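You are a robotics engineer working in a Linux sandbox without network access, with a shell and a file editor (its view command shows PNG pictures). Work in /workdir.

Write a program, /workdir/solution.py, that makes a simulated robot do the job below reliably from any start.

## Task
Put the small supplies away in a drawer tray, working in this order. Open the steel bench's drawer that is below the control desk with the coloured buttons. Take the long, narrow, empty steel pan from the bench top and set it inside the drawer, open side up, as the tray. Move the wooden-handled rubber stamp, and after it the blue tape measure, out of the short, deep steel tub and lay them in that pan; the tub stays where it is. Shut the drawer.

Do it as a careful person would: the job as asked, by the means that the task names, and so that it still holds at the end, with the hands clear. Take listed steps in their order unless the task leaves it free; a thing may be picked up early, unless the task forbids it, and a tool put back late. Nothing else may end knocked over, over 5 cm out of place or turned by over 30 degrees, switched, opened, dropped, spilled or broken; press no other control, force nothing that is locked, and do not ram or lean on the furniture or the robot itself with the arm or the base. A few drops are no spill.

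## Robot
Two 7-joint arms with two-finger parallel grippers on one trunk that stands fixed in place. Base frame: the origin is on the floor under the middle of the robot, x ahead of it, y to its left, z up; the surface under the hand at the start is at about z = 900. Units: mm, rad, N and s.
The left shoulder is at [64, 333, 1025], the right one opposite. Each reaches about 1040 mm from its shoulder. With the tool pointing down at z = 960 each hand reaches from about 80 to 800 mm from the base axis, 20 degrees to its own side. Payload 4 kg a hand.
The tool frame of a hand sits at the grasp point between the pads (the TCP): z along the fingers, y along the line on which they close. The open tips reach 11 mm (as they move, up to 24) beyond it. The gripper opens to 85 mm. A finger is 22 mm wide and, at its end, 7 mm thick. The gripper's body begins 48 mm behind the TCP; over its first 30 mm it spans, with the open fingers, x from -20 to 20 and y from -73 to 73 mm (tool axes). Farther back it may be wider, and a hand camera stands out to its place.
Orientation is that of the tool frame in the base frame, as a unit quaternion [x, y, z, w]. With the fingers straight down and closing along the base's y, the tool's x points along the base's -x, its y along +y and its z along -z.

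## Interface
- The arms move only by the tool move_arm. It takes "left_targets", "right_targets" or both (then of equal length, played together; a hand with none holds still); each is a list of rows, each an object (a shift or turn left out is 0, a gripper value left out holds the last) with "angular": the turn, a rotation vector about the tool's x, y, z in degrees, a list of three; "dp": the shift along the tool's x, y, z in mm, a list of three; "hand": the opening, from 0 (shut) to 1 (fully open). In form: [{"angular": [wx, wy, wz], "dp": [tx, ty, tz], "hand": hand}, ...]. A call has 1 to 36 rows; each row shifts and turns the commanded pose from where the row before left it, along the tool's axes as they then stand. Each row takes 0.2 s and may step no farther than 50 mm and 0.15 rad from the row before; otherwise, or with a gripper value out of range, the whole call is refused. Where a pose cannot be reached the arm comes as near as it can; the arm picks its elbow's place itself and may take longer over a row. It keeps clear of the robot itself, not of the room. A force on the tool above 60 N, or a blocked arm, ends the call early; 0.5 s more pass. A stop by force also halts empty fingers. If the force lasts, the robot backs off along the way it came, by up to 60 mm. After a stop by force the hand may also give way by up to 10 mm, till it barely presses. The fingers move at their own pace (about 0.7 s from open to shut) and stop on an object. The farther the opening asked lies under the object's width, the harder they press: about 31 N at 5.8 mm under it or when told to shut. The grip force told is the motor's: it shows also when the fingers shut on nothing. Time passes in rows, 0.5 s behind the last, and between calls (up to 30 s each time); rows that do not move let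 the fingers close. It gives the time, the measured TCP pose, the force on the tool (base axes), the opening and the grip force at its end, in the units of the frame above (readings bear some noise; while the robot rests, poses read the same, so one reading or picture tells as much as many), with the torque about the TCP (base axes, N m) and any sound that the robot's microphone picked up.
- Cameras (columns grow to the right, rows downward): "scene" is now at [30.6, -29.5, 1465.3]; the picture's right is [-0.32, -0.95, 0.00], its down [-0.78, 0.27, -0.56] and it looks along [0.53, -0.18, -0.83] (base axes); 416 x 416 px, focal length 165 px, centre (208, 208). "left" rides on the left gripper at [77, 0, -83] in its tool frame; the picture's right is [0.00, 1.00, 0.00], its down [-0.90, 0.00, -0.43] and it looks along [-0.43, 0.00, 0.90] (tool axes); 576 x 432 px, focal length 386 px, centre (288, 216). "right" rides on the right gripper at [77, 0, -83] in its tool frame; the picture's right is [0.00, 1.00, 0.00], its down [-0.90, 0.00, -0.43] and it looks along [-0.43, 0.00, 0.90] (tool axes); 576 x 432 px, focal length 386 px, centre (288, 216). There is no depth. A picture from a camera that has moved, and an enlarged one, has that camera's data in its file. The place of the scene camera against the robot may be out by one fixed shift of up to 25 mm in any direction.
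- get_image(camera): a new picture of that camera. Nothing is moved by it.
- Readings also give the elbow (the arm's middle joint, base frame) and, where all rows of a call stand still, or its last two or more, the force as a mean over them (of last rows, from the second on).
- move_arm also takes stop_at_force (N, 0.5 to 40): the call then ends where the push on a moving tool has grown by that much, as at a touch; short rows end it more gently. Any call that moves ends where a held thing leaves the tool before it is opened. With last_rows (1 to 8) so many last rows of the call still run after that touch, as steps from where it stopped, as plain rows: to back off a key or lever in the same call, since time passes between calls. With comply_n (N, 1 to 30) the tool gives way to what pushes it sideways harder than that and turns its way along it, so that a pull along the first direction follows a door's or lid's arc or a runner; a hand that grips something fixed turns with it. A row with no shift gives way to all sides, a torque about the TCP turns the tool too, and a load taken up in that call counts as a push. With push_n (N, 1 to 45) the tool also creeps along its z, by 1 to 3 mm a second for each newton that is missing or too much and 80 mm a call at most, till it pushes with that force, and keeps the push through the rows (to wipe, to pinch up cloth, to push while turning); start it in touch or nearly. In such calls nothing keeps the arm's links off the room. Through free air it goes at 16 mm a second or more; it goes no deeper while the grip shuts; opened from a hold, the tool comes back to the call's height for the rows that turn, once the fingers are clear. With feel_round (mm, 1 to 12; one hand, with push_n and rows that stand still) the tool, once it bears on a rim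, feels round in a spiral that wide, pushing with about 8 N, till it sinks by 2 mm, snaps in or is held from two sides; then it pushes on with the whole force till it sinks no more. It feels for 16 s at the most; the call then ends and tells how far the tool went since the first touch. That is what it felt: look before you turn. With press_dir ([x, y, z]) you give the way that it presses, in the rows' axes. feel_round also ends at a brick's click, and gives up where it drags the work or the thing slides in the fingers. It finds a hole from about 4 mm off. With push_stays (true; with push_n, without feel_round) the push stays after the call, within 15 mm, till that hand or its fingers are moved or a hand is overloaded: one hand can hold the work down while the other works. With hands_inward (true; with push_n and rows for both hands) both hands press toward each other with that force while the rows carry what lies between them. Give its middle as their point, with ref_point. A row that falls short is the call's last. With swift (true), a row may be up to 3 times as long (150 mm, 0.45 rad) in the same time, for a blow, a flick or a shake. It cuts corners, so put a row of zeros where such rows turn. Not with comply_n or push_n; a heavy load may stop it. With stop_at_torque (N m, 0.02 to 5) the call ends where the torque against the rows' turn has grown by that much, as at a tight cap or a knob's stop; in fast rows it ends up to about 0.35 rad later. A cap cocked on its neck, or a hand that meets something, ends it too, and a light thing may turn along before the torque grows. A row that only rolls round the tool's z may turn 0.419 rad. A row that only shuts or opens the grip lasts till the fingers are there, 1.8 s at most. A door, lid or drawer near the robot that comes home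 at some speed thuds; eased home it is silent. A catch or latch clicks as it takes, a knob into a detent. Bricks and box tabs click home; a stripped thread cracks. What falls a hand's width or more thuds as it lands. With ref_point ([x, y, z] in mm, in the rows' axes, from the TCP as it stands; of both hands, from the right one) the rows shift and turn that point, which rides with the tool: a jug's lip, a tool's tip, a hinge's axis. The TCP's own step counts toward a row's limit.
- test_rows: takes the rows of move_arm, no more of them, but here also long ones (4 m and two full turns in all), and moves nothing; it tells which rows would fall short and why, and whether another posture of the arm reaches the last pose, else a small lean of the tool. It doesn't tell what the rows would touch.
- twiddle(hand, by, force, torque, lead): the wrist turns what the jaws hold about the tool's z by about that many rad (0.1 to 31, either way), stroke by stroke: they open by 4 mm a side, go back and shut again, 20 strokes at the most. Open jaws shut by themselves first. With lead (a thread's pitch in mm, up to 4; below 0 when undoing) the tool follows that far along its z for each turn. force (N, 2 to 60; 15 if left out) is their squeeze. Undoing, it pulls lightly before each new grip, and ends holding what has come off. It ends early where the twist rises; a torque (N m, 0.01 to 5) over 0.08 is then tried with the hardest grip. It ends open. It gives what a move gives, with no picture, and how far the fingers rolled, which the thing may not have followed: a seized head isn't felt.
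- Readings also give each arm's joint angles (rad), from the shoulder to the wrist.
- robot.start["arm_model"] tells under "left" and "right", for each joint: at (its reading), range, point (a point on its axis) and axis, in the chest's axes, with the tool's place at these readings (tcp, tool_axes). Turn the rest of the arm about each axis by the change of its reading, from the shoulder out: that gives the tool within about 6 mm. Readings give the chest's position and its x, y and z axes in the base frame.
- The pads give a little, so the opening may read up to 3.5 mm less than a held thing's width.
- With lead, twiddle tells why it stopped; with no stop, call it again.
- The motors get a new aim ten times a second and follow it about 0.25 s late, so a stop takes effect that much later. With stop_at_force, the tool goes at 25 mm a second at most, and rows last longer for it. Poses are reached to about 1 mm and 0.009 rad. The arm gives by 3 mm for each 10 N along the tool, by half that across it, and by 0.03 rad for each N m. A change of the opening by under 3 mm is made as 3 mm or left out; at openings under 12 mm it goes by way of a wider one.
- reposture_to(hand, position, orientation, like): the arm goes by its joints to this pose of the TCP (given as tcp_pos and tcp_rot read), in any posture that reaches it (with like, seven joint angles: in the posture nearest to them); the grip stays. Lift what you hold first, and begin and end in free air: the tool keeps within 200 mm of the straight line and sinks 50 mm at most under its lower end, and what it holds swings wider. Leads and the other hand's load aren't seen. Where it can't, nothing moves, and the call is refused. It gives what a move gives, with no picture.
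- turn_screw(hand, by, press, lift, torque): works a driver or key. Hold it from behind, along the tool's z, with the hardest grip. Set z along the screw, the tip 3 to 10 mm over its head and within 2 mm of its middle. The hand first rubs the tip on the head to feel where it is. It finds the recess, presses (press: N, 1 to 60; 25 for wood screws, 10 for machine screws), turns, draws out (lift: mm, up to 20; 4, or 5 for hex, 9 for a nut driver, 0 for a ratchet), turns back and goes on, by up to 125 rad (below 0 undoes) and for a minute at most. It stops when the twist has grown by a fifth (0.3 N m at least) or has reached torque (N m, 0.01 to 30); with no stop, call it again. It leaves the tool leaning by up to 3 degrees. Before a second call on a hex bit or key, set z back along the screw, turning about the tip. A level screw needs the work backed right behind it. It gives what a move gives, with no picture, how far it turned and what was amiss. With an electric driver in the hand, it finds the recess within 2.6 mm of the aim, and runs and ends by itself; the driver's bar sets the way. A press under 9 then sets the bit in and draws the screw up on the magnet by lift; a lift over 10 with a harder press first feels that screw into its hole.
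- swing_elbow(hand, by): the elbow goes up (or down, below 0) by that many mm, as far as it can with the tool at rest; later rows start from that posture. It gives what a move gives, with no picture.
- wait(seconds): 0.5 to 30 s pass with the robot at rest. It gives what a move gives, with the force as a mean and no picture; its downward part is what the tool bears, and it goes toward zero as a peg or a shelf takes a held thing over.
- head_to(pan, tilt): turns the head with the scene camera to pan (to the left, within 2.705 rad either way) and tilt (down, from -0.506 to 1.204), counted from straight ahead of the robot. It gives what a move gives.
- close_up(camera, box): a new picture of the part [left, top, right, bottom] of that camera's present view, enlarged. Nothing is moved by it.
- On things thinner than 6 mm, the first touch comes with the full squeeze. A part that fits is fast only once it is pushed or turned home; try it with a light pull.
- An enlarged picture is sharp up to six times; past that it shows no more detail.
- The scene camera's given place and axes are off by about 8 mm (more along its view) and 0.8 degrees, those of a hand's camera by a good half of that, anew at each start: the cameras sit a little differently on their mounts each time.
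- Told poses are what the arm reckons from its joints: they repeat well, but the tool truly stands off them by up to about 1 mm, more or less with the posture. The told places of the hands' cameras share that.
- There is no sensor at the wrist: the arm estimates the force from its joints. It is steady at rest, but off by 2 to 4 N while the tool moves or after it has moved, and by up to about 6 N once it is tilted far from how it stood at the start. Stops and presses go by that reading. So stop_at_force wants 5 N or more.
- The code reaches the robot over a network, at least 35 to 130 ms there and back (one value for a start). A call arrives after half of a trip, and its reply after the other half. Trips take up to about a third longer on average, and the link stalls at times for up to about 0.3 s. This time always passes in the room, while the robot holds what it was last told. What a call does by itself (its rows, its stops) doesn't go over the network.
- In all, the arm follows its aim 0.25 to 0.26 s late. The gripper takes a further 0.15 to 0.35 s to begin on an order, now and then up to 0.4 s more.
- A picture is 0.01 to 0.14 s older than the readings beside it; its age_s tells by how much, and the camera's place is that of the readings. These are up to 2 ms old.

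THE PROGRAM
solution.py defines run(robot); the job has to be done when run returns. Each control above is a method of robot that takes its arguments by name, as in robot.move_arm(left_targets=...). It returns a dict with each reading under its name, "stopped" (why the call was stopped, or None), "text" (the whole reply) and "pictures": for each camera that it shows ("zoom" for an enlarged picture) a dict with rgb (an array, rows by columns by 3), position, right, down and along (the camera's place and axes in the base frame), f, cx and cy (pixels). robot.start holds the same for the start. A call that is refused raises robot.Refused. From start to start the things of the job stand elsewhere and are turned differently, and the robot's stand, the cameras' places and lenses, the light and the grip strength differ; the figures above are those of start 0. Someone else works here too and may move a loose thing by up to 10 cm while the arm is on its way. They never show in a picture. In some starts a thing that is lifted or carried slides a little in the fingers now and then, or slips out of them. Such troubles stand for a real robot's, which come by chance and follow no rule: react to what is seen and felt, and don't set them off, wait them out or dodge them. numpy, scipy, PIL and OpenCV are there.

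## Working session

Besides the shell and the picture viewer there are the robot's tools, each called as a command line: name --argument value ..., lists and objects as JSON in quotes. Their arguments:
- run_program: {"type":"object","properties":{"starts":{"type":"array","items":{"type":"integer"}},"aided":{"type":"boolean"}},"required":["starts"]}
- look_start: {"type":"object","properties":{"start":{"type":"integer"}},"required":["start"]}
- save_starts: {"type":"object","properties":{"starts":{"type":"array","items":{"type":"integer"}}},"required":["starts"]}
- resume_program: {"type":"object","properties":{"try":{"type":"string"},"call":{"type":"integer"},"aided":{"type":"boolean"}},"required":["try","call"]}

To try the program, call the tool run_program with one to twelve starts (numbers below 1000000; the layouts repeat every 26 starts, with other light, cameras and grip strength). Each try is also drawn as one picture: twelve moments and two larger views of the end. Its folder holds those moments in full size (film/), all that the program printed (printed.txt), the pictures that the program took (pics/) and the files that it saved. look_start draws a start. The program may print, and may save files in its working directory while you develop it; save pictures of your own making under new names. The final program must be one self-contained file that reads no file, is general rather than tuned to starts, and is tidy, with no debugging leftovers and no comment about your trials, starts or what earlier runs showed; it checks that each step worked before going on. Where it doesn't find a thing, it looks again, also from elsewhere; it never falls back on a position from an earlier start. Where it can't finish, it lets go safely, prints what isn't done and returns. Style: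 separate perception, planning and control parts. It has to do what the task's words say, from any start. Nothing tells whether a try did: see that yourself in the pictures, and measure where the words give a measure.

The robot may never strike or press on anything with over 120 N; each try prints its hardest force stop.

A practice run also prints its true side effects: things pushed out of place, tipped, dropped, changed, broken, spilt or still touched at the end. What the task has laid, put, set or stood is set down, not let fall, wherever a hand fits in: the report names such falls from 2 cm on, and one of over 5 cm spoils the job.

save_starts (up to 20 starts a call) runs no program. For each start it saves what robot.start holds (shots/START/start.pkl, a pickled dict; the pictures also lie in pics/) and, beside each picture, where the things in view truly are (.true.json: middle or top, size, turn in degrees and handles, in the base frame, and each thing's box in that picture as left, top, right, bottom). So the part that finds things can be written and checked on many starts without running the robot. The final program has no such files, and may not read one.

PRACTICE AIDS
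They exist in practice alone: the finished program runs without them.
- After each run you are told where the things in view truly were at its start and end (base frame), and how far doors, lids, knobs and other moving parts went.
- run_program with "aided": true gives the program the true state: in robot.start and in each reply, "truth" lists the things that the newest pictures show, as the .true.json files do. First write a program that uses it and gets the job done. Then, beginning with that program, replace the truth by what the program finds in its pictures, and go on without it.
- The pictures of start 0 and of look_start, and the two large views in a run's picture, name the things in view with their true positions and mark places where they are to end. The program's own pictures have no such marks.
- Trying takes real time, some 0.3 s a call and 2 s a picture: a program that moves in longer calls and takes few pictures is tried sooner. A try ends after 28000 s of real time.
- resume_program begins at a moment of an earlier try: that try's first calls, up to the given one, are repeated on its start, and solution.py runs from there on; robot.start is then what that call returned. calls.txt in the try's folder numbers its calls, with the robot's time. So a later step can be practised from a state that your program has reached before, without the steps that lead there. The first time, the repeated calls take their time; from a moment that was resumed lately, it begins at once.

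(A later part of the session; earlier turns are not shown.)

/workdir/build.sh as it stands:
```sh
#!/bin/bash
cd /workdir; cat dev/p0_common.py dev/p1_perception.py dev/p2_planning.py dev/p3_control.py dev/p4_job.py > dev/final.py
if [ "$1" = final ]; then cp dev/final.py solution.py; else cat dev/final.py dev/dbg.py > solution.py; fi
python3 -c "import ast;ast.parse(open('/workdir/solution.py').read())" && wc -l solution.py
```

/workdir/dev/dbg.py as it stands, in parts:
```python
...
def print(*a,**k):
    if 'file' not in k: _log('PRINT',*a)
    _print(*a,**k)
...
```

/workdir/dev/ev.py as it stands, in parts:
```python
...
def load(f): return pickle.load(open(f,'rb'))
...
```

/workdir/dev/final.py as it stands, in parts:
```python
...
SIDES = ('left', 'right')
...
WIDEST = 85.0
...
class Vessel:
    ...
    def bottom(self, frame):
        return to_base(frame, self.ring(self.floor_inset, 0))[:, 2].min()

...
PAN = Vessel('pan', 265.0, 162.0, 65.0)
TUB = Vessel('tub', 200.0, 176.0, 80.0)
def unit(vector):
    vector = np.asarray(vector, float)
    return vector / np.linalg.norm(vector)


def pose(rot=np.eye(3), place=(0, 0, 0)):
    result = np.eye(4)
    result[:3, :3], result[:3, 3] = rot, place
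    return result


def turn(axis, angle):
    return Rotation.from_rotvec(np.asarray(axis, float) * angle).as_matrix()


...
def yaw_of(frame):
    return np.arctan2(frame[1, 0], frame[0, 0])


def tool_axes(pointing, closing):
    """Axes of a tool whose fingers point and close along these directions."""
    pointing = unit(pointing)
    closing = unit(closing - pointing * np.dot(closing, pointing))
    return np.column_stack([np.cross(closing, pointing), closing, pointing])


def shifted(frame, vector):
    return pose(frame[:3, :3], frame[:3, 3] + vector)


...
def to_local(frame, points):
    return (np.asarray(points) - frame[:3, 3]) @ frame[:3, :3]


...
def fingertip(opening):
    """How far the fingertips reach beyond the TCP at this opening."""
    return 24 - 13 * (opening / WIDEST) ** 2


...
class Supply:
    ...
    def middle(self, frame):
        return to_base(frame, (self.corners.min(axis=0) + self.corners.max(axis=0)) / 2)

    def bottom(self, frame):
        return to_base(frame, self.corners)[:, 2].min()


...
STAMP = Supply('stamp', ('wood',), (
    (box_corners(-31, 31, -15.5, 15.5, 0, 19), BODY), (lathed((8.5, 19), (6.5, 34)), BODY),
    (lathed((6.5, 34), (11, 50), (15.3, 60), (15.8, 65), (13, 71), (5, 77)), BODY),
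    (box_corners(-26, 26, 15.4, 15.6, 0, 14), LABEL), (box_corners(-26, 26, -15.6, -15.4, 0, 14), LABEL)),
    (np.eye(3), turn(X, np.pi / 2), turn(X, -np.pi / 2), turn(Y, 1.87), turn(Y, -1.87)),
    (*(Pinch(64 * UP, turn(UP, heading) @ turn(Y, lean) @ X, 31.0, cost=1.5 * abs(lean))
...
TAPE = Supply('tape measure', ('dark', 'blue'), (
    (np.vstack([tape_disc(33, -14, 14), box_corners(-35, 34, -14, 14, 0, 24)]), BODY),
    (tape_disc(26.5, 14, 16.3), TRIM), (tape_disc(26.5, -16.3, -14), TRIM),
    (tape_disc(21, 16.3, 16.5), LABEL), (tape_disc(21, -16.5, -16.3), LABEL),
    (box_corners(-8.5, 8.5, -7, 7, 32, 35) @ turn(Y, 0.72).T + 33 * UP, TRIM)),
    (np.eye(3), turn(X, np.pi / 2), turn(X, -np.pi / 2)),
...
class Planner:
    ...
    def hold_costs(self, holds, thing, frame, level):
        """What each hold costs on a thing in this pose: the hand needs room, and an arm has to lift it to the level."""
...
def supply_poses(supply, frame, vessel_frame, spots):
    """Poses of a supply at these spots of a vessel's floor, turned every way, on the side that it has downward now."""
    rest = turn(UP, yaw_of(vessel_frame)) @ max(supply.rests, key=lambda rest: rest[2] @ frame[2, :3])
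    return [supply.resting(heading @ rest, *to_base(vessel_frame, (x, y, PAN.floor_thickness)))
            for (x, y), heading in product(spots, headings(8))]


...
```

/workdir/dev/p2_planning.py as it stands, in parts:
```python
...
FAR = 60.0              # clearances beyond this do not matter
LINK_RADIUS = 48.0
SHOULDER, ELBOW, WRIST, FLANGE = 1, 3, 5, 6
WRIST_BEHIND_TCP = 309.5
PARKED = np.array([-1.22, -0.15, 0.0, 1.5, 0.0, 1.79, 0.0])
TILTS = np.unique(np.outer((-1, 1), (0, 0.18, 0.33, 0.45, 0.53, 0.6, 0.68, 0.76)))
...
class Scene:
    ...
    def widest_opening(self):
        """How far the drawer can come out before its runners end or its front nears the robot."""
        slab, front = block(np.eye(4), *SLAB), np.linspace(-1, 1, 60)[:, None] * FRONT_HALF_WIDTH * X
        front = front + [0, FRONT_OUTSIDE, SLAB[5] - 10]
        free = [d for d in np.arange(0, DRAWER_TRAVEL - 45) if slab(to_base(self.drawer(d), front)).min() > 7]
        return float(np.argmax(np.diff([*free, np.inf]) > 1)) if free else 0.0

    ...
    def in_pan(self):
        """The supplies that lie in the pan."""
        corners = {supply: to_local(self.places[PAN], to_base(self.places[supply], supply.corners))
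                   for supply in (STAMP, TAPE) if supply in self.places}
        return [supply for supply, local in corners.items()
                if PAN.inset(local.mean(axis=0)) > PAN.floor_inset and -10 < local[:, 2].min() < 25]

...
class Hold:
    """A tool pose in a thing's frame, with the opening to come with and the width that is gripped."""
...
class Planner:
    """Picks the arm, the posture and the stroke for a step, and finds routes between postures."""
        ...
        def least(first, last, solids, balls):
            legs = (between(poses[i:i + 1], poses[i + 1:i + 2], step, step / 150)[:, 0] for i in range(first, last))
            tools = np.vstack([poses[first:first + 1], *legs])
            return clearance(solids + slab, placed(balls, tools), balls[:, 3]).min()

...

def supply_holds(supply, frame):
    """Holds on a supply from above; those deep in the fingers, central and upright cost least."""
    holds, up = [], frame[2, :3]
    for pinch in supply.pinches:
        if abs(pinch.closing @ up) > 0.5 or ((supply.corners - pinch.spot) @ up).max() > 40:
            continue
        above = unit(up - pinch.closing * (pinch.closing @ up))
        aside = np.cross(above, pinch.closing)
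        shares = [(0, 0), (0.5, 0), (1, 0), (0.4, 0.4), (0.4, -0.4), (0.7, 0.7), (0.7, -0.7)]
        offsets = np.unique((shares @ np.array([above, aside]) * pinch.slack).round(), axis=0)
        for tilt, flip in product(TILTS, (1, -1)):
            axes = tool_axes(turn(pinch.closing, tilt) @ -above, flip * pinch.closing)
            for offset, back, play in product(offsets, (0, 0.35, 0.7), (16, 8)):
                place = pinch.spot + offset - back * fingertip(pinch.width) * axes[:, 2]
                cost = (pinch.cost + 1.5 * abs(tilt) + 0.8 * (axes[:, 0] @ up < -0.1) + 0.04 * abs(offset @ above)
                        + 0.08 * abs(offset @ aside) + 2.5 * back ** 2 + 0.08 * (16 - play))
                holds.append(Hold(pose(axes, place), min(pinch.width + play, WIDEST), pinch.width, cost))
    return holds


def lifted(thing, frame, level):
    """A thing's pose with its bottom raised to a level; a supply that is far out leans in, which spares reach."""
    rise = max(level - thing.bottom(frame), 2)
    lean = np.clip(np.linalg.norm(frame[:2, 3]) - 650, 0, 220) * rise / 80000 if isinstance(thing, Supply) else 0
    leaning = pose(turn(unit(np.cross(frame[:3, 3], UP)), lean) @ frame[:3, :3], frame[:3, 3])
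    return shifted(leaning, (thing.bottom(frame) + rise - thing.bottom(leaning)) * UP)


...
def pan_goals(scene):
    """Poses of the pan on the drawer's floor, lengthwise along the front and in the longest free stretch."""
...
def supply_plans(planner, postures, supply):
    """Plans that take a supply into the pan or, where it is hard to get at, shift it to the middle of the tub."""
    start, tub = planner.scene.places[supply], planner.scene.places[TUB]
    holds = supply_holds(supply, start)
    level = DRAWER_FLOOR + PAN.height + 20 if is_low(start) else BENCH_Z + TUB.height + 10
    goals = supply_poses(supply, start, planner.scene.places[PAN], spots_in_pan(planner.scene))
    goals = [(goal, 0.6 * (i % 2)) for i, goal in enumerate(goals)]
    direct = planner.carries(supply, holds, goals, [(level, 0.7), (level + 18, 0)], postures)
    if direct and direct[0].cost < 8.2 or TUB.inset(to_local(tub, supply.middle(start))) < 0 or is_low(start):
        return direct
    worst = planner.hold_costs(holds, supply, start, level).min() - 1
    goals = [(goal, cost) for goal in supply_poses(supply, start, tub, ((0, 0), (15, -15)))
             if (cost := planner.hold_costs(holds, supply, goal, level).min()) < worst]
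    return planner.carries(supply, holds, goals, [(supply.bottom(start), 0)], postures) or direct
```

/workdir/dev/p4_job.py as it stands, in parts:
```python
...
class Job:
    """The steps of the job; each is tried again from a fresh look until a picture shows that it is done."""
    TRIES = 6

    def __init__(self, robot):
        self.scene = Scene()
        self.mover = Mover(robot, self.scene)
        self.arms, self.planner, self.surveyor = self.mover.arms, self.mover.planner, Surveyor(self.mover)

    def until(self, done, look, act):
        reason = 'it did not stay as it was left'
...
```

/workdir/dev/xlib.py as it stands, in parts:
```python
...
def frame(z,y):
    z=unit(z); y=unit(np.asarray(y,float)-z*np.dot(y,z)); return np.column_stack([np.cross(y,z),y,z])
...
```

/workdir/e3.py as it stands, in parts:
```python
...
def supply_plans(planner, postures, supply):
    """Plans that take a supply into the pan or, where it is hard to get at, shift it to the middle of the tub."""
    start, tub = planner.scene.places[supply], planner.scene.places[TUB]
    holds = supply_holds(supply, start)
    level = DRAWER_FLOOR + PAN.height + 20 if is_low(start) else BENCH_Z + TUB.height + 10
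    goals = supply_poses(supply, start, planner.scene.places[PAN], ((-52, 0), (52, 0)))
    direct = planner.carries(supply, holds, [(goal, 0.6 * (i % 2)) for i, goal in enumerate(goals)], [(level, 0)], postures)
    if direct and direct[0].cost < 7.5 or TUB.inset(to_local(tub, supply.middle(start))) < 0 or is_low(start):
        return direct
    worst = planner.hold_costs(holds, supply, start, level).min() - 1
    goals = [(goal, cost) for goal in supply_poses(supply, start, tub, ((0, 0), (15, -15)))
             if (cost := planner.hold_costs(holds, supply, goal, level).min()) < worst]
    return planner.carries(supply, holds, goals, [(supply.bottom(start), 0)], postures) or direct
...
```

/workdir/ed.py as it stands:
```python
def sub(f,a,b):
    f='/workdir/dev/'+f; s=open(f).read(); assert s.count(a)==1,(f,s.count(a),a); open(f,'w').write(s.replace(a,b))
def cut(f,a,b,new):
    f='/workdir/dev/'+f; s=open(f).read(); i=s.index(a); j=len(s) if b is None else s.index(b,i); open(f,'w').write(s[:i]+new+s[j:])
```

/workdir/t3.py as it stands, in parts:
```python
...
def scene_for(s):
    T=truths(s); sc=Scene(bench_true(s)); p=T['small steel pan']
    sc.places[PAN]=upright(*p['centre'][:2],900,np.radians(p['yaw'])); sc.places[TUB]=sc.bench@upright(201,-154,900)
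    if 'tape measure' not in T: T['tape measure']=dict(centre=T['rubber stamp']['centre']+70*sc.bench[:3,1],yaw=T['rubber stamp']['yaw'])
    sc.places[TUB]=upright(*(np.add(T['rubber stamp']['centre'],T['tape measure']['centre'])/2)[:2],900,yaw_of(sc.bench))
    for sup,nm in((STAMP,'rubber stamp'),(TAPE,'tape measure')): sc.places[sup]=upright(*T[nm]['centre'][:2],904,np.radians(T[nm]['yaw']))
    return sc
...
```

```bash
cd /workdir && python3 - <<'E'
from ed import *
cut('p2_planning.py','def supply_holds','def lifted','''def supply_holds(supply, frame):
    """Holds on a supply from above; those that are central, upright and deep enough to bear a slide cost least."""
    holds, up = [], frame[2, :3]
    for pinch in supply.pinches:
        if abs(pinch.closing @ up) > 0.5 or ((supply.corners - pinch.spot) @ up).max() > 40:
            continue
        above = unit(up - pinch.closing * (pinch.closing @ up))
        aside = np.cross(above, pinch.closing)
        shares = [(0, 0), (0.5, 0), (1, 0), (0.4, 0.4), (0.4, -0.4), (0.7, 0.7), (0.7, -0.7)]
        offsets = np.unique((shares @ np.array([above, aside]) * pinch.slack).round(), axis=0)
        tip, highest = fingertip(pinch.width), np.abs(above) @ pinch.slack
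        for tilt, flip in product(TILTS, (1, -1)):
            axes = tool_axes(turn(pinch.closing, tilt) @ -above, flip * pinch.closing)
            for offset, back, play in product(offsets, (-0.35, 0, 0.35, 0.7), (16, 8)):
                place = pinch.spot + offset - back * tip * axes[:, 2]
                depth = highest - offset @ above + (1 - back) * tip * np.cos(tilt)
                cost = (pinch.cost + 1.5 * abs(tilt) + 0.8 * (axes[:, 0] @ up < -0.1) + 0.08 * abs(offset @ aside)
                        + 2.5 * back ** 2 + 0.08 * (16 - play) + 0.3 * max(FIRM_DEPTH - depth, 0))
                holds.append(Hold(pose(axes, place), min(pinch.width + play, WIDEST), pinch.width, cost))
    return holds


''')
sub('p2_planning.py',"LINK_RADIUS = 48.0\n","FIRM_DEPTH = 26.0       # a supply should be able to slide this far before the fingertips lose it\nLINK_RADIUS = 48.0\n")
sub('p2_planning.py',"direct[0].cost < 8.2 or","direct[0].cost < 7.5 or")
E
./build.sh; cat > t15.py <<'E'
exec(open('t3.py').read().split("if __name__")[0])
cv2.setNumThreads(1)
rng=np.random.default_rng(int(sys.argv[1]))
for s in map(int,sys.argv[2:]):
    st=load(f'/workdir/shots/{s}/start.pkl'); sc=scene_for(s); pl=Planner(st,sc); post={x:PARKED for x in SIDES}
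    sc.opening=sc.widest_opening(); sc.rolls=[(-160,-164,760),(-150,-324,783)]; sc.places[PAN]=pan_goals(sc)[0][0]; o=''; T=0
    for sup in (STAMP,TAPE):
        o+=f' | {sup.name[:2]}'
        for i in range(4):
            sc.places[sup]=shifted(sc.places[sup],np.append(rng.normal(size=2)*1.2,0))
            t=time.process_time(); r=supply_plans(pl,post,sup); T=max(T,time.process_time()-t)
            if not r: o+=' NONE'; break
            q=r[0].stroke; g=q.poses[q.grip]; tipz=g[2,3]+fingertip(q.width)*g[2,2]-904
            o+=f' {r[0].side[0]}{r[0].cost:.1f} w{q.width:.0f} tip{tipz:.0f} L{sup.bottom(q.poses[q.grip+1]@q.hold):.0f}'; sc.places[sup]=q.poses[q.release]@q.hold
            if sup in sc.in_pan(): break
            m=to_local(sc.places[TUB],sup.middle(sc.places[sup])); o+=f'>({m[0]:.0f},{m[1]:.0f},{np.degrees(yaw_of(sc.places[sup])-yaw_of(sc.bench))%180:.0f})'
    print(s,o,f'{T:.0f}s',flush=True)
E
export OMP_NUM_THREADS=1 OPENBLAS_NUM_THREADS=1; (python3 t15.py 1 0 1 2 4 6 7 & python3 t15.py 1 5 10 15 16 20 24; wait) 2>&1 | sort -n
```

```text
1918 solution.py
0  | st r3.3 w31 tip40 L1008 | ta r13.0 w32 tip54 L906>(0,0,135) r2.5 w32 tip34 L1008 5s
1  | st r2.1 w31 tip38 L1008 | ta l7.5 w70 tip20 L1008 7s
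2  | st r2.1 w31 tip37 L1008 | ta l6.2 w70 tip20 L1008 7s
4  | st r2.6 w31 tip37 L1008 | ta l10.4 w70 tip30 L906>(0,0,0) r1.4 w32 tip28 L1008 10s
5  | st r2.0 w31 tip37 L1008 | ta l6.0 w70 tip20 L1008 9s
6  | st l0.8 w31 tip34 L1008 | ta l2.7 w70 tip18 L1008 7s
7  | st r3.9 w31 tip38 L1008 | ta r12.9 w32 tip55 L906>(15,-15,135) r2.5 w32 tip28 L1008 6s
10  | st r2.4 w31 tip37 L1008 | ta r12.5 w32 tip54 L906>(0,0,135) r1.5 w32 tip27 L1008 6s
15  | st r2.2 w31 tip37 L1008 | ta r12.0 w32 tip54 L906>(0,0,0) r1.9 w32 tip27 L1008 7s
16  | st r2.2 w31 tip37 L1008 | ta l7.4 w70 tip20 L1008 7s
20  | st l1.1 w31 tip34 L1008 | ta l4.5 w70 tip19 L1008 11s
24  | st r2.4 w31 tip39 L1008 | ta r11.7 w32 tip54 L906>(0,0,0) r1.9 w32 tip27 L1008 7s
```

```bash
cd /workdir && python3 - <<'E'
from ed import *
sub('p2_planning.py',"direct[0].cost < 7.5 or","direct[0].cost < 5.5 or")
sub('p2_planning.py','''"""Plans that take a supply into the pan or, where it is hard to get at, shift it to the middle of the tub."""''','''"""Plans that take a supply into the pan or, where the tub's wall bars a firm hold, shift it to the tub's middle."""''')
sub('p4_job.py',"TRIES = 6","TRIES = 8")
E
./build.sh; export OMP_NUM_THREADS=1 OPENBLAS_NUM_THREADS=1; (python3 t15.py 2 1 2 3 5 8 9 11 12 13 & python3 t15.py 2 14 17 18 19 21 22 23 25 20; wait) 2>&1 | sort -n
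```

```text
1918 solution.py
1  | st r2.2 w31 tip37 L1008 | ta l9.0 w70 tip28 L906>(0,0,0) r1.4 w32 tip27 L1008 12s
2  | st r2.1 w31 tip37 L1008 | ta l6.7 w70 tip25 L906>(0,0,0) r1.3 w32 tip27 L1008 12s
3  | st r2.3 w31 tip37 L1008 | ta l8.9 w70 tip28 L906>(0,0,0) r1.4 w32 tip27 L1008 11s
5  | st r2.1 w31 tip36 L1008 | ta l5.0 w70 tip20 L906>(0,0,0) r1.3 w32 tip26 L1008 16s
8  | st r2.6 w31 tip37 L1008 | ta l9.6 w70 tip30 L906>(0,0,0) r1.4 w32 tip28 L1008 10s
9  | st r2.5 w31 tip37 L1008 | ta l10.4 w70 tip30 L906>(0,0,0) r1.4 w32 tip28 L1008 10s
11  | st r3.2 w31 tip38 L1008 | ta r13.0 w32 tip55 L906>(15,-15,135) r2.5 w32 tip28 L1008 6s
12  | st r2.9 w31 tip37 L1008 | ta l10.5 w70 tip30 L906>(0,0,0) r1.4 w32 tip28 L1008 9s
13  | st r3.5 w31 tip38 L1008 | ta r13.0 w32 tip54 L906>(0,0,135) r2.6 w32 tip35 L1008 5s
14  | st r2.2 w31 tip37 L1008 | ta l9.0 w70 tip28 L906>(0,0,0) r1.4 w32 tip27 L1008 12s
17  | st r2.1 w31 tip37 L1008 | ta l9.1 w70 tip28 L906>(0,0,0) r1.4 w32 tip27 L1008 12s
18  | st r2.8 w31 tip37 L1008 | ta l10.0 w70 tip30 L906>(0,0,0) r1.4 w32 tip28 L1008 9s
19  | st r2.4 w31 tip37 L1008 | ta l6.7 w70 tip25 L906>(0,0,0) r1.4 w32 tip28 L1008 11s
20  | st l1.1 w31 tip34 L1008 | ta l4.6 w70 tip19 L1008 11s
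21  | st r2.7 w31 tip38 L1008 | ta l9.6 w70 tip30 L906>(0,0,0) r1.5 w32 tip28 L1008 10s
22  | st r2.2 w31 tip37 L1008 | ta l6.7 w70 tip25 L906>(0,0,0) r1.4 w32 tip28 L1008 11s
23  | st r2.0 w31 tip37 L1008 | ta l8.9 w70 tip28 L906>(0,0,0) r1.4 w32 tip27 L1008 10s
25  | st r2.5 w31 tip37 L1008 | ta r13.6 w70 tip30 L906>(15,-15,45) r7.7 w70 tip31 L1008 12s
```

```bash
cd /workdir && cat > t16.py <<'E'
exec(open('t3.py').read().split("if __name__")[0])
cv2.setNumThreads(1)
s=25
st=load(f'/workdir/shots/{s}/start.pkl'); sc=scene_for(s); pl=Planner(st,sc); post={x:PARKED for x in SIDES}
sc.opening=sc.widest_opening(); sc.rolls=[(-160,-164,760),(-150,-324,783)]; sc.places[PAN]=pan_goals(sc)[0][0]
sc.places[STAMP]=supply_poses(STAMP,sc.places[STAMP],sc.places[PAN],[(52,0)])[0]
start=sc.places[TAPE]; holds=supply_holds(TAPE,start); print(len(holds),pl.hold_costs(holds,TAPE,start,990).min())
G=supply_poses(TAPE,start,sc.places[TUB],((0,0),(15,-15)))
print([round(float(pl.hold_costs(holds,TAPE,g,990).min()),1) for g in G])
for d in (-2,-1,0,1,2):
    f=shifted(start,d*sc.bench[:3,1]); c=pl.hold_costs(holds,TAPE,f,904); w=np.array([h.width for h in holds])
    print(d,'w32',round(c[w<40].min(),1),np.isfinite(c[w<40]).sum(),'w70',round(c[w>40].min(),1),np.isfinite(c[w>40]).sum(), (c<c[w<40].min()).sum())
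E
python3 t16.py
```

```text
6720 4.035138121226764
[0.7, 3.0, 1.8, 0.7, 0.7, 2.8, 1.9, 0.7, 3.3, 2.0, 3.6, 0.7, 3.0, 2.2, 3.7, 0.7]
-2 w32 7.4 14 w70 4.0 130 59
-1 w32 7.6 14 w70 4.0 120 51
0 w32 7.8 14 w70 4.0 112 51
1 w32 10.7 6 w70 4.2 102 86
2 w32 inf 0 w70 4.4 96 96
```

run_program --starts '[4,5,7,13,19,24,56,311]' --aided true

```text
start 4: the program ran to its end; ended at 384 s after 180 calls; force stops 0; side effects: none; picture: runs/026_start4/film.png
truly, at the start (base frame, mm): stationery drawer middle [697.0, -245.0, 771.0], slid to 0.0 (shut 0.0, open 380.0); small steel pan middle [598.0, -358.0, 932.0], turned -152.0 degrees; rubber stamp middle [838.0, -102.0, 943.0], turned -135.0 degrees; small pan top [598.0, -358.0, 904.0], turned -152.0 degrees; tape measure middle [788.0, -53.0, 937.0], turned -135.0 degrees; front flap of the packing case middle [540.0, -617.0, 1141.0], turned to 100.0 degrees (shut 0.0, open 125.0)
truly, at the end (base frame, mm): stationery drawer middle [697.0, -245.0, 771.0], slid to -0.0 (shut 0.0, open 380.0); small steel pan middle [734.0, -185.0, 767.0], turned -135.0 degrees; rubber stamp middle [777.0, -139.0, 778.0], turned -126.0 degrees; tape measure middle [698.0, -221.0, 772.0], turned -135.0 degrees; front flap of the packing case middle [540.0, -617.0, 1141.0], turned to 100.0 degrees (shut 0.0, open 125.0)
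truly, parts that move: stationery drawer slides from 0 (shut) to 380 (open) mm: 0 at the start, 0 to 326.5 on the way, -0 at the end; front flap of the packing case turns from 0 (shut) to 125 (open) degrees: 100 at the start, 100 to 100 on the way, 100 at the end; right flap of the packing case turns from 0 (shut) to 125 (open) degrees: 100 at the start, 100 to 100 on the way, 100 at the end; left flap of the packing case turns from 0 (shut) to 125 (open) degrees: 100 at the start, 100 to 100 on the way, 100 at the end; emergency stop slides from 0 (shut) to 9 (open) mm: 0 at the start, 0 to 0 on the way, 0 at the end; count zero button slides from 0 (shut) to 5 (open) mm: -0 at the start, -0 to -0 on the way, -0 at the end; mode switch turns from 0 (shut) to 100 (open) degrees: -0 at the start, -0 to -0 on the way, -0 at the end; jog button slides from 0 (shut) to 5 (open) mm: -0 at the start, -0 to -0 on the way, -0 at the end
wall 547s cpu 53s pics 33

start 5: the program ran to its end; ended at 405 s after 196 calls; force stops 0; side effects: none; picture: runs/026_start5/film.png
truly, at the start (base frame, mm): stationery drawer middle [627.0, -245.0, 771.0], slid to 0.0 (shut 0.0, open 380.0); small steel pan middle [687.0, -361.0, 932.0], turned -64.0 degrees; rubber stamp middle [767.0, -103.0, 943.0], turned -135.0 degrees; small pan top [687.0, -361.0, 904.0], turned -64.0 degrees; tape measure middle [718.0, -53.0, 937.0], turned -135.0 degrees; front flap of the packing case middle [469.0, -617.0, 1141.0], turned to 100.0 degrees (shut 0.0, open 125.0)
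truly, at the end (base frame, mm): stationery drawer middle [627.0, -245.0, 771.0], slid to -0.0 (shut 0.0, open 380.0); small steel pan middle [661.0, -167.0, 767.0], turned 45.0 degrees; rubber stamp middle [698.0, -130.0, 778.0], turned -136.0 degrees; tape measure middle [625.0, -202.0, 772.0], turned -136.0 degrees; front flap of the packing case middle [469.0, -617.0, 1141.0], turned to 100.0 degrees (shut 0.0, open 125.0); right flap of the packing case middle [469.0, -854.0, 1137.0], turned to 100.0 degrees (shut 0.0, open 125.0)
truly, parts that move: stationery drawer slides from 0 (shut) to 380 (open) mm: 0 at the start, 0 to 228 on the way, -0 at the end; front flap of the packing case turns from 0 (shut) to 125 (open) degrees: 100 at the start, 100 to 100 on the way, 100 at the end; right flap of the packing case turns from 0 (shut) to 125 (open) degrees: 100 at the start, 100 to 100 on the way, 100 at the end; left flap of the packing case turns from 0 (shut) to 125 (open) degrees: 100 at the start, 100 to 100 on the way, 100 at the end; reset button slides from 0 (shut) to 5 (open) mm: -0 at the start, -0 to -0 on the way, -0 at the end; stop button slides from 0 (shut) to 5 (open) mm: -0 at the start, -0 to -0 on the way, -0 at the end; jog button slides from 0 (shut) to 5 (open) mm: -0 at the start, -0 to -0 on the way, -0 at the end; count zero button slides from 0 (shut) to 5 (open) mm: -0 at the start, -0 to -0 on the way, -0 at the end
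wall 558s cpu 64s pics 36

start 7: the program ran to its end; ended at 338 s after 169 calls; force stops 0; side effects: none; picture: runs/026_start7/film.png
truly, at the start (base frame, mm): stationery drawer middle [733.0, -280.0, 771.0], slid to 0.0 (shut 0.0, open 380.0); small steel pan middle [638.0, -274.0, 932.0], turned -46.0 degrees; rubber stamp middle [873.0, -138.0, 943.0], turned -135.0 degrees; small pan top [638.0, -274.0, 904.0], turned -46.0 degrees; tape measure middle [824.0, -88.0, 937.0], turned -135.0 degrees; front flap of the packing case middle [575.0, -652.0, 1141.0], turned to 100.0 degrees (shut 0.0, open 125.0)
truly, at the end (base frame, mm): stationery drawer middle [733.0, -280.0, 771.0], slid to 0.0 (shut 0.0, open 380.0); small steel pan middle [771.0, -221.0, 767.0], turned 46.0 degrees; rubber stamp middle [810.0, -179.0, 778.0], turned -137.0 degrees; tape measure middle [735.0, -259.0, 772.0], turned -134.0 degrees; front flap of the packing case middle [575.0, -652.0, 1141.0], turned to 100.0 degrees (shut 0.0, open 125.0)
truly, parts that move: stationery drawer slides from 0 (shut) to 380 (open) mm: 0 at the start, 0 to 334 on the way, 0 at the end; front flap of the packing case turns from 0 (shut) to 125 (open) degrees: 100 at the start, 100 to 100 on the way, 100 at the end; right flap of the packing case turns from 0 (shut) to 125 (open) degrees: 100 at the start, 100 to 100 on the way, 100 at the end; left flap of the packing case turns from 0 (shut) to 125 (open) degrees: 100 at the start, 100 to 100 on the way, 100 at the end; reset button slides from 0 (shut) to 5 (open) mm: -0 at the start, -0 to -0 on the way, -0 at the end; stop button slides from 0 (shut) to 5 (open) mm: -0 at the start, -0 to -0 on the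 way, -0 at the end; jog button slides from 0 (shut) to 5 (open) mm: -0 at the start, -0 to -0 on the way, -0 at the end; start button slides from 0 (shut) to 5 (open) mm: -0 at the start, -0 to -0 on the way, -0 at the end
wall 493s cpu 48s pics 32

start 13: the program ran to its end; ended at 339 s after 165 calls; force stops 0; side effects: none; picture: runs/026_start13/film.png
truly, at the start (base frame, mm): stationery drawer middle [733.0, -280.0, 771.0], slid to 0.0 (shut 0.0, open 380.0); small steel pan middle [600.0, -404.0, 932.0], turned -112.0 degrees; rubber stamp middle [873.0, -138.0, 943.0], turned -135.0 degrees; small pan top [600.0, -404.0, 904.0], turned -112.0 degrees; tape measure middle [824.0, -88.0, 937.0], turned -135.0 degrees; front flap of the packing case middle [575.0, -652.0, 1141.0], turned to 100.0 degrees (shut 0.0, open 125.0); scrap tub middle [849.0, -113.0, 940.0], turned -135.0 degrees
truly, at the end (base frame, mm): stationery drawer middle [733.0, -280.0, 771.0], slid to -0.0 (shut 0.0, open 380.0); small steel pan middle [840.0, -278.0, 767.0], turned -135.0 degrees; rubber stamp middle [884.0, -235.0, 778.0], turned -142.0 degrees; tape measure middle [803.0, -314.0, 772.0], turned 135.0 degrees; front flap of the packing case middle [575.0, -652.0, 1141.0], turned to 100.0 degrees (shut 0.0, open 125.0)
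truly, parts that move: stationery drawer slides from 0 (shut) to 380 (open) mm: 0 at the start, 0 to 337.9 on the way, -0 at the end; front flap of the packing case turns from 0 (shut) to 125 (open) degrees: 100 at the start, 100 to 100 on the way, 100 at the end; right flap of the packing case turns from 0 (shut) to 125 (open) degrees: 100 at the start, 100 to 100 on the way, 100 at the end; left flap of the packing case turns from 0 (shut) to 125 (open) degrees: 100 at the start, 100 to 100 on the way, 100 at the end; emergency stop slides from 0 (shut) to 9 (open) mm: 0 at the start, 0 to 0 on the way, 0 at the end; reset button slides from 0 (shut) to 5 (open) mm: -0 at the start, -0 to -0 on the way, -0 at the end; stop button slides from 0 (shut) to 5 (open) mm: -0 at the start, -0 to -0 on the way, -0 at the end; jog button slides from 0 (shut) to 5 (open) mm: -0 at the start, -0 to -0 on the way, -0 at the end
wall 502s cpu 47s pics 32

start 19: the program ran to its end; ended at 447 s after 191 calls; force stops 0; side effects: none; picture: runs/026_start19/film.png
truly, at the start (base frame, mm): stationery drawer middle [662.0, -209.0, 771.0], slid to 0.0 (shut 0.0, open 380.0); small steel pan middle [564.0, -358.0, 932.0], turned 61.0 degrees; rubber stamp middle [803.0, -67.0, 943.0], turned -135.0 degrees; small pan top [564.0, -358.0, 904.0], turned 61.0 degrees; tape measure middle [753.0, -17.0, 937.0], turned -135.0 degrees; front flap of the packing case middle [504.0, -582.0, 1141.0], turned to 100.0 degrees (shut 0.0, open 125.0); scrap tub middle [778.0, -42.0, 940.0], turned -135.0 degrees
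truly, at the end (base frame, mm): stationery drawer middle [463.0, -10.0, 771.0], slid to 282.1 (shut 0.0, open 380.0); small steel pan middle [533.0, 23.0, 768.0], turned 42.0 degrees; inside of the stationery drawer top [504.0, -51.0, 735.0], turned -135.0 degrees; rubber stamp middle [573.0, 62.0, 778.0], turned -140.0 degrees; small pan top [533.0, 23.0, 739.0], turned 42.0 degrees; tape measure middle [719.0, 1.0, 937.0], turned -166.0 degrees; front flap of the packing case middle [504.0, -582.0, 1141.0], turned to 100.0 degrees (shut 0.0, open 125.0); right flap of the packing case middle [504.0, -818.0, 1137.0], turned to 100.0 degrees (shut 0.0, open 125.0)
truly, parts that move: stationery drawer slides from 0 (shut) to 380 (open) mm: 0 at the start, 0 to 282.1 on the way, 282.1 at the end; front flap of the packing case turns from 0 (shut) to 125 (open) degrees: 100 at the start, 100 to 100 on the way, 100 at the end; left flap of the packing case turns from 0 (shut) to 125 (open) degrees: 100 at the start, 100 to 100 on the way, 100 at the end; right flap of the packing case turns from 0 (shut) to 125 (open) degrees: 100 at the start, 100 to 100 on the way, 100 at the end; emergency stop slides from 0 (shut) to 9 (open) mm: 0 at the start, 0 to 0 on the way, 0 at the end; count zero button slides from 0 (shut) to 5 (open) mm: -0 at the start, -0 to -0 on the way, -0 at the end; jog button slides from 0 (shut) to 5 (open) mm: -0 at the start, -0 to -0 on the way, -0 at the end; mode switch turns from 0 (shut) to 100 (open) degrees: -0 at the start, -0 to -0 on the way, -0 at the end
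Trying again, as the tape measure could not be set down.
Trying again, as it is out of reach or hemmed in.
Trying again, as it is out of reach or hemmed in.
Trying again, as it is out of reach or hemmed in.
Trying again, as it is out of reach or hemmed in.
Trying again, as it is out of reach or hemmed in.
Trying again, as it is out of reach or hemmed in.
Trying again, as it is out of reach or hemmed in.
Stopped, as it is out of reach or hemmed in. Not done: lay the tape measure in the pan, shut the drawer.
wall 681s cpu 142s pics 48

start 24: the program ran to its end; ended at 342 s after 171 calls; force stops 0; side effects: none; picture: runs/026_start24/film.png
truly, at the start (base frame, mm): stationery drawer middle [697.0, -315.0, 771.0], slid to 0.0 (shut 0.0, open 380.0); small steel pan middle [410.0, -518.0, 932.0], turned -166.0 degrees; rubber stamp middle [838.0, -173.0, 943.0], turned -135.0 degrees; small pan top [410.0, -518.0, 904.0], turned -166.0 degrees
truly, at the end (base frame, mm): stationery drawer middle [697.0, -315.0, 771.0], slid to -0.0 (shut 0.0, open 380.0); small steel pan middle [744.0, -251.0, 767.0], turned -135.0 degrees; rubber stamp middle [786.0, -209.0, 778.0], turned -127.0 degrees; tape measure middle [709.0, -289.0, 772.0], turned -135.0 degrees; front flap of the packing case middle [540.0, -688.0, 1141.0], turned to 100.0 degrees (shut 0.0, open 125.0)
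truly, parts that move: stationery drawer slides from 0 (shut) to 380 (open) mm: 0 at the start, 0 to 334.3 on the way, -0 at the end; front flap of the packing case turns from 0 (shut) to 125 (open) degrees: 100 at the start, 100 to 100 on the way, 100 at the end; reset button slides from 0 (shut) to 5 (open) mm: -0 at the start, -0 to -0 on the way, -0 at the end; jog button slides from 0 (shut) to 5 (open) mm: -0 at the start, -0 to -0 on the way, -0 at the end; left flap of the packing case turns from 0 (shut) to 125 (open) degrees: 100 at the start, 100 to 100 on the way, 100 at the end; emergency stop slides from 0 (shut) to 9 (open) mm: 0 at the start, 0 to 0 on the way, 0 at the end; count zero button slides from 0 (shut) to 5 (open) mm: -0 at the start, -0 to -0 on the way, -0 at the end; right flap of the packing case turns from 0 (shut) to 125 (open) degrees: 100 at the start, 100 to 100 on the way, 100 at the end
Trying again, as the pan is not where it was.
wall 511s cpu 55s pics 34

start 56: the program ran to its end; ended at 396 s after 199 calls; force stops 0; side effects: none; picture: runs/026_start56/film.png
truly, at the start (base frame, mm): stationery drawer middle [697.0, -245.0, 771.0], slid to 0.0 (shut 0.0, open 380.0); small steel pan middle [598.0, -358.0, 932.0], turned -152.0 degrees; rubber stamp middle [838.0, -102.0, 943.0], turned -135.0 degrees; small pan top [598.0, -358.0, 904.0], turned -152.0 degrees; tape measure middle [788.0, -53.0, 937.0], turned -135.0 degrees; scrap tub middle [813.0, -78.0, 940.0], turned -135.0 degrees
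truly, at the end (base frame, mm): stationery drawer middle [697.0, -245.0, 771.0], slid to -0.0 (shut 0.0, open 380.0); small steel pan middle [734.0, -188.0, 767.0], turned -135.0 degrees; rubber stamp middle [774.0, -146.0, 778.0], turned -122.0 degrees; tape measure middle [699.0, -224.0, 772.0], turned -135.0 degrees; front flap of the packing case middle [540.0, -617.0, 1141.0], turned to 100.0 degrees (shut 0.0, open 125.0)
truly, parts that move: stationery drawer slides from 0 (shut) to 380 (open) mm: 0 at the start, 0 to 331.2 on the way, -0 at the end; front flap of the packing case turns from 0 (shut) to 125 (open) degrees: 100 at the start, 100 to 100 on the way, 100 at the end; right flap of the packing case turns from 0 (shut) to 125 (open) degrees: 100 at the start, 100 to 100 on the way, 100 at the end; left flap of the packing case turns from 0 (shut) to 125 (open) degrees: 100 at the start, 100 to 100 on the way, 100 at the end; reset button slides from 0 (shut) to 5 (open) mm: -0 at the start, -0 to -0 on the way, -0 at the end; stop button slides from 0 (shut) to 5 (open) mm: -0 at the start, -0 to -0 on the way, -0 at the end; jog button slides from 0 (shut) to 5 (open) mm: -0 at the start, -0 to -0 on the way, -0 at the end; emergency stop slides from 0 (shut) to 9 (open) mm: 0 at the start, 0 to 0 on the way, 0 at the end
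Trying again, as the pan is not where it was.
Trying again, as the tape measure slipped out.
wall 565s cpu 61s pics 40

start 311: the program ran to its end; ended at 336 s after 165 calls; force stops 0; side effects: none; picture: runs/026_start311/film.png
truly, at the start (base frame, mm): stationery drawer middle [697.0, -315.0, 771.0], slid to 0.0 (shut 0.0, open 380.0); small steel pan middle [414.0, -518.0, 932.0], turned 148.0 degrees; rubber stamp middle [838.0, -173.0, 943.0], turned -135.0 degrees; small pan top [414.0, -518.0, 904.0], turned 148.0 degrees; tape measure middle [788.0, -123.0, 937.0], turned -135.0 degrees; front flap of the packing case middle [540.0, -688.0, 1141.0], turned to 100.0 degrees (shut 0.0, open 125.0); left flap of the packing case middle [776.0, -688.0, 1137.0], turned to 100.0 degrees (shut 0.0, open 125.0)
truly, at the end (base frame, mm): stationery drawer middle [697.0, -315.0, 771.0], slid to -0.0 (shut 0.0, open 380.0); small steel pan middle [743.0, -248.0, 767.0], turned -135.0 degrees; rubber stamp middle [784.0, -209.0, 778.0], turned -131.0 degrees; tape measure middle [710.0, -285.0, 772.0], turned -135.0 degrees; front flap of the packing case middle [540.0, -688.0, 1141.0], turned to 100.0 degrees (shut 0.0, open 125.0)
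truly, parts that move: stationery drawer slides from 0 (shut) to 380 (open) mm: 0 at the start, 0 to 331.6 on the way, -0 at the end; front flap of the packing case turns from 0 (shut) to 125 (open) degrees: 100 at the start, 100 to 100 on the way, 100 at the end; left flap of the packing case turns from 0 (shut) to 125 (open) degrees: 100 at the start, 100 to 100 on the way, 100 at the end; right flap of the packing case turns from 0 (shut) to 125 (open) degrees: 100 at the start, 100 to 100 on the way, 100 at the end; reset button slides from 0 (shut) to 5 (open) mm: -0 at the start, -0 to -0 on the way, -0 at the end; stop button slides from 0 (shut) to 5 (open) mm: -0 at the start, -0 to -0 on the way, -0 at the end; jog button slides from 0 (shut) to 5 (open) mm: -0 at the start, -0 to -0 on the way, -0 at the end; emergency stop slides from 0 (shut) to 9 (open) mm: 0 at the start, 0 to 0 on the way, 0 at the end
wall 500s cpu 51s pics 32
```

```bash
cd /workdir && awk '/plans tape/{f=1} f' runs/026_start19/log.txt | grep -v 'plans None' | head -32 | cut -c1-200; echo; awk '/plans tape/{f=1} f' runs/026_start56/log.txt | grep -e move -e PRINT -e 'plans tape' -e 'find tape' | head -28 | cut -c1-170
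```

```text
[ 215.3 #103] plans tape measure 3600 35 left cost 6.75 (3.48) [0.35, 0.89, -0.14, 0.65, -0.05, 1.19, 0.37] grip [762.0, -27.0, 937.0] tilt 26 w 70.0 end [494.0, -25.0, 772.0] gap 2.4 6.5s
[ 215.3 #103] plans tape measure 1100 20 left cost 7.32 (4.04) [0.28, 0.81, -0.26, 0.85, 0.0, 1.0, 0.37] grip [760.0, -25.0, 942.0] tilt 30 w 70.0 end [785.0, -51.0, 942.0] gap 3.0 0.6s
[ 215.3 #103] route right 3 0.1s
[ 244.2 #111] follow tape measure [22] score 0.63 [-1.0, 2.0, 0.0] err [-0.6, 0.9, 0.0] yaw 0.4 tilt 0/1
[ 246.8 #112]   move left 2  {'stop_at_force': 9} tcp [740.7, -5.4, 989.2] F [-0.9, -0.9, -1.1] w 85.1  
[ 246.8 #113] follow tape measure [23] score 0.61 [-0.5, 1.5, 0.0] err [-0.1, 0.4, 0.0] yaw -1.0 tilt 0/1
[ 249.8 #114]   move left 2  {'stop_at_force': 9} tcp [760.2, -26.2, 941.5] F [-1.0, -0.2, -0.8] w 85.1  
[ 251.5 #115]   move left 1 0.0 {} tcp [760.0, -25.4, 941.9] F [-3.1, -1.3, -1.9] w 72.0 g 31.2  
[ 253.1 #116]   move left 1  {} tcp [760.4, -25.7, 945.1] F [-2.8, -1.6, -5.8] w 72.0  
[ 254.6 #117]   move left 1  {} tcp [768.7, -33.2, 944.6] F [-1.9, -0.7, -4.7] w 72.0  
[ 255.8 #118]   move left 1  {} tcp [777.2, -42.2, 945.2] F [1.1, -1.3, 0.2] w 71.1  
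[ 256.9 #119]   move left 1  {} tcp [786.0, -49.4, 944.4] F [0.4, 1.1, 0.3] w 58.5 stopped in row 1 (left hand): the held thing left the tool; the commanded pose is now the  
[ 259.6 #120]   move left 3  {} tcp [759.7, -26.9, 952.0] F [-1.2, 0.9, -0.1] w 0.0 stopped in row 3 (left hand): the held thing left the tool; the commanded pose is now the  
[ 260.8 #121]   move left 1  {'stop_at_force': 7} tcp [760.1, -27.4, 950.5] F [-1.0, -1.1, -1.0] w 0.0 stopped in row 1 (left hand): the force on the tool changed by as much as was asked; the c 
[ 262.2 #122]   move left 1  {'stop_at_force': 12} tcp [761.1, -27.1, 948.8] F [1.2, -1.4, 0.9] w 0.0 stopped in row 1 (left hand): the force on the tool changed by as much as was asked; the c 
[ 264.0 #123]   move left 1 1.0 {} tcp [760.3, -26.9, 949.6] F [0.3, -0.4, -1.2] w 85.1  
[ 266.0 #124]   move left 7  {} tcp [739.3, -5.8, 1029.3] F [-1.9, 0.6, 0.2] w 85.1  
[ 266.0 #124] PRINT Trying again, as the tape measure could not be set down.
[ 270.2 #127] outline pan [24] score 0.87 [531.0, 23.5, 735.0] err [-2.0, 0.5, -0.5] yaw 0.6 tilt 0/0 1.0s
[ 275.6 #130] outline tub [25] score 0.88 [747.7, -27.5, 900.0] err [-1.3, 0.5, 0.0] yaw 0.1 tilt 0/0 0.8s
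[ 275.6 #130] find tape measure [25] score 0.64 [718.2, 0.2, 937.0] err [-0.8, -0.8, 0.0] yaw 0.7 tilt 0/1 0.8s
[ 278.9 #132] find tape measure [25, 26] score 0.62 [718.2, 0.2, 937.0] err [-0.8, -0.8, 0.0] yaw 1.8 tilt 0/1 1.4s
[ 278.9 #132] find stamp [25, 26] score 0.23 [614.0, 73.9, 754.8] err [41.0, 11.9, -23.2] yaw -7.9 tilt 90/0 1.1s
[ 278.9 #132] plans tape measure 0 NONE 0.0s
[ 278.9 #132] plans tape measure 40 NONE 0.0s
[ 278.9 #132] PRINT Trying again, as it is out of reach or hemmed in.
[ 292.6 #135] outline pan [27] score 0.89 [531.2, 23.3, 735.0] err [-1.8, 0.3, -0.5] yaw 0.6 tilt 0/0 1.0s
[ 297.6 #138] outline tub [28] score 0.90 [747.8, -27.1, 900.0] err [-1.2, 0.9, 0.0] yaw 0.1 tilt 0/0 0.8s
[ 297.6 #138] find tape measure [28] score 0.66 [718.8, 0.0, 937.0] err [-0.2, -1.0, 0.0] yaw 1.3 tilt 0/1 0.8s
[ 301.1 #140] find tape measure [28, 29] score 0.63 [718.8, 0.2, 937.0] err [-0.2, -0.8, 0.0] yaw 0.5 tilt 0/1 1.5s
[ 301.1 #140] find stamp [28, 29] score 0.26 [603.4, 63.5, 762.9] err [30.4, 1.5, -15.1] yaw -61.1 tilt 107/0 1.1s
[ 301.1 #140] plans tape measure 0 NONE 0.0s

[ 196.6 #100] plans tape measure 3600 49 left cost 9.07 (5.98) [0.38, 0.91, -0.06, 0.66, -0.19, 1.02, 0.43] grip [800.0, -66.0, 945.0] tilt 34 w 70.0 end [462.0, -9.0, 78
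[ 196.6 #100] plans tape measure 1800 20 left cost 11.06 (6.70) [0.34, 0.88, -0.18, 0.73, -0.08, 0.98, 0.39] grip [793.0, -59.0, 946.0] tilt 34 w 70.0 end [817.0, -84.0, 
[ 217.9 #105]   move left 1 0.9176470588235294 {} tcp [145.3, 558.9, 1199.9] F [-0.5, 1.5, -0.1] w 78.5  
[ 229.0 #111]   move left 2  {'stop_at_force': 9} tcp [771.3, -37.2, 992.4] F [-1.0, 0.9, 2.5] w 78.5  
[ 232.0 #113]   move left 2  {'stop_at_force': 9} tcp [793.0, -58.8, 947.3] F [-1.6, 1.9, 5.8] w 78.5  
[ 233.7 #114]   move left 1 0.0 {} tcp [792.9, -58.9, 947.1] F [-3.2, 3.8, 3.7] w 72.0 g 39.0  
[ 234.5 #115]   move left 1  {} tcp [792.6, -58.9, 947.2] F [-2.5, 3.2, 0.5] w 72.0  
[ 235.3 #116]   move left 1  {} tcp [801.2, -67.3, 948.3] F [-1.1, 2.6, -0.1] w 72.0  
[ 236.1 #117]   move left 1  {} tcp [808.8, -76.6, 949.1] F [-1.5, 1.0, -1.2] w 72.0  
[ 237.1 #118]   move left 1  {} tcp [817.0, -84.6, 948.6] F [-0.5, 2.9, 0.0] w 72.0  
[ 238.5 #119]   move left 1 0.9176470588235294 {} tcp [816.6, -84.9, 949.8] F [-0.5, 2.2, 2.3] w 78.5  
[ 240.5 #120]   move left 7  {} tcp [799.3, -66.3, 1033.5] F [-2.3, 1.2, 1.9] w 78.5  
[ 248.2 #124]   move left 1 1.0 {} tcp [475.6, 68.6, 1002.2] F [0.8, 0.6, 3.1] w 85.2  
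[ 263.3 #132] find tape measure [27] score 0.71 [812.9, -81.8, 937.0] err [0.9, -1.8, 0.0] yaw -0.4 tilt 0/1 0.8s
[ 266.2 #134] find tape measure [27, 28] score 0.70 [812.4, -80.8, 937.0] err [0.4, -0.8, 0.0] yaw 0.6 tilt 0/1 1.5s
[ 266.2 #134] plans tape measure 3600 20 right cost 1.15 (0.80) [0.19, 0.86, 0.02, 0.7, -0.33, 1.15, 0.66] grip [812.0, -81.0, 951.0] tilt 30 w 32.5 end [464.0, 9.0, 786.
[ 270.8 #135]   move right 1 0.5705882352941176 {} tcp [764.3, -97.1, 1094.7] F [0.7, 0.5, -1.6] w 48.4  
[ 277.9 #140]   move right 2  {'stop_at_force': 9} tcp [792.2, -100.2, 998.2] F [1.9, -0.3, -2.5] w 48.4  
[ 280.9 #142]   move right 2  {'stop_at_force': 9} tcp [812.6, -80.9, 951.2] F [0.0, -0.2, -2.1] w 48.4  
[ 282.1 #143]   move right 1 0.0 {} tcp [812.5, -81.1, 950.9] F [-0.5, -0.1, -1.9] w 31.9 g 39.4  
[ 284.1 #144]   move right 10  {} tcp [804.8, -80.7, 1028.3] F [1.8, -0.1, -2.0] w 0.0 stopped in row 8 (right hand): the held thing left the tool; the commanded pose is 
[ 284.9 #145]   move right 1  {} tcp [804.8, -80.7, 1038.2] F [0.5, 0.2, -3.4] w 0.0  
[ 284.9 #145] PRINT Trying again, as the tape measure slipped out.
[ 285.9 #146]   move right 1 0.0 {} tcp [804.8, -80.6, 1038.2] F [0.3, 0.0, -3.0] w 0.0 g 31.8  
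[ 290.2 #148]   move right 1 1.0 {} tcp [500.6, 12.8, 1001.8] F [-0.3, -0.9, -3.1] w 85.2  
[ 294.2 #151] find tape measure [32] score 0.70 [823.3, -79.1, 937.0] err [0.3, -2.1, 0.0] yaw -0.3 tilt 0/1 0.8s
[ 297.4 #153] find tape measure [32, 33] score 0.71 [823.3, -79.6, 937.0] err [0.3, -2.6, 0.0] yaw -0.3 tilt 0/1 1.8s
[ 297.4 #153] plans tape measure 3600 20 right cost 1.33 (0.83) [0.2, 0.87, -0.01, 0.68, -0.25, 1.13, 0.54] grip [823.0, -80.0, 951.0] tilt 30 w 32.5 end [464.0, 7.0, 786
```

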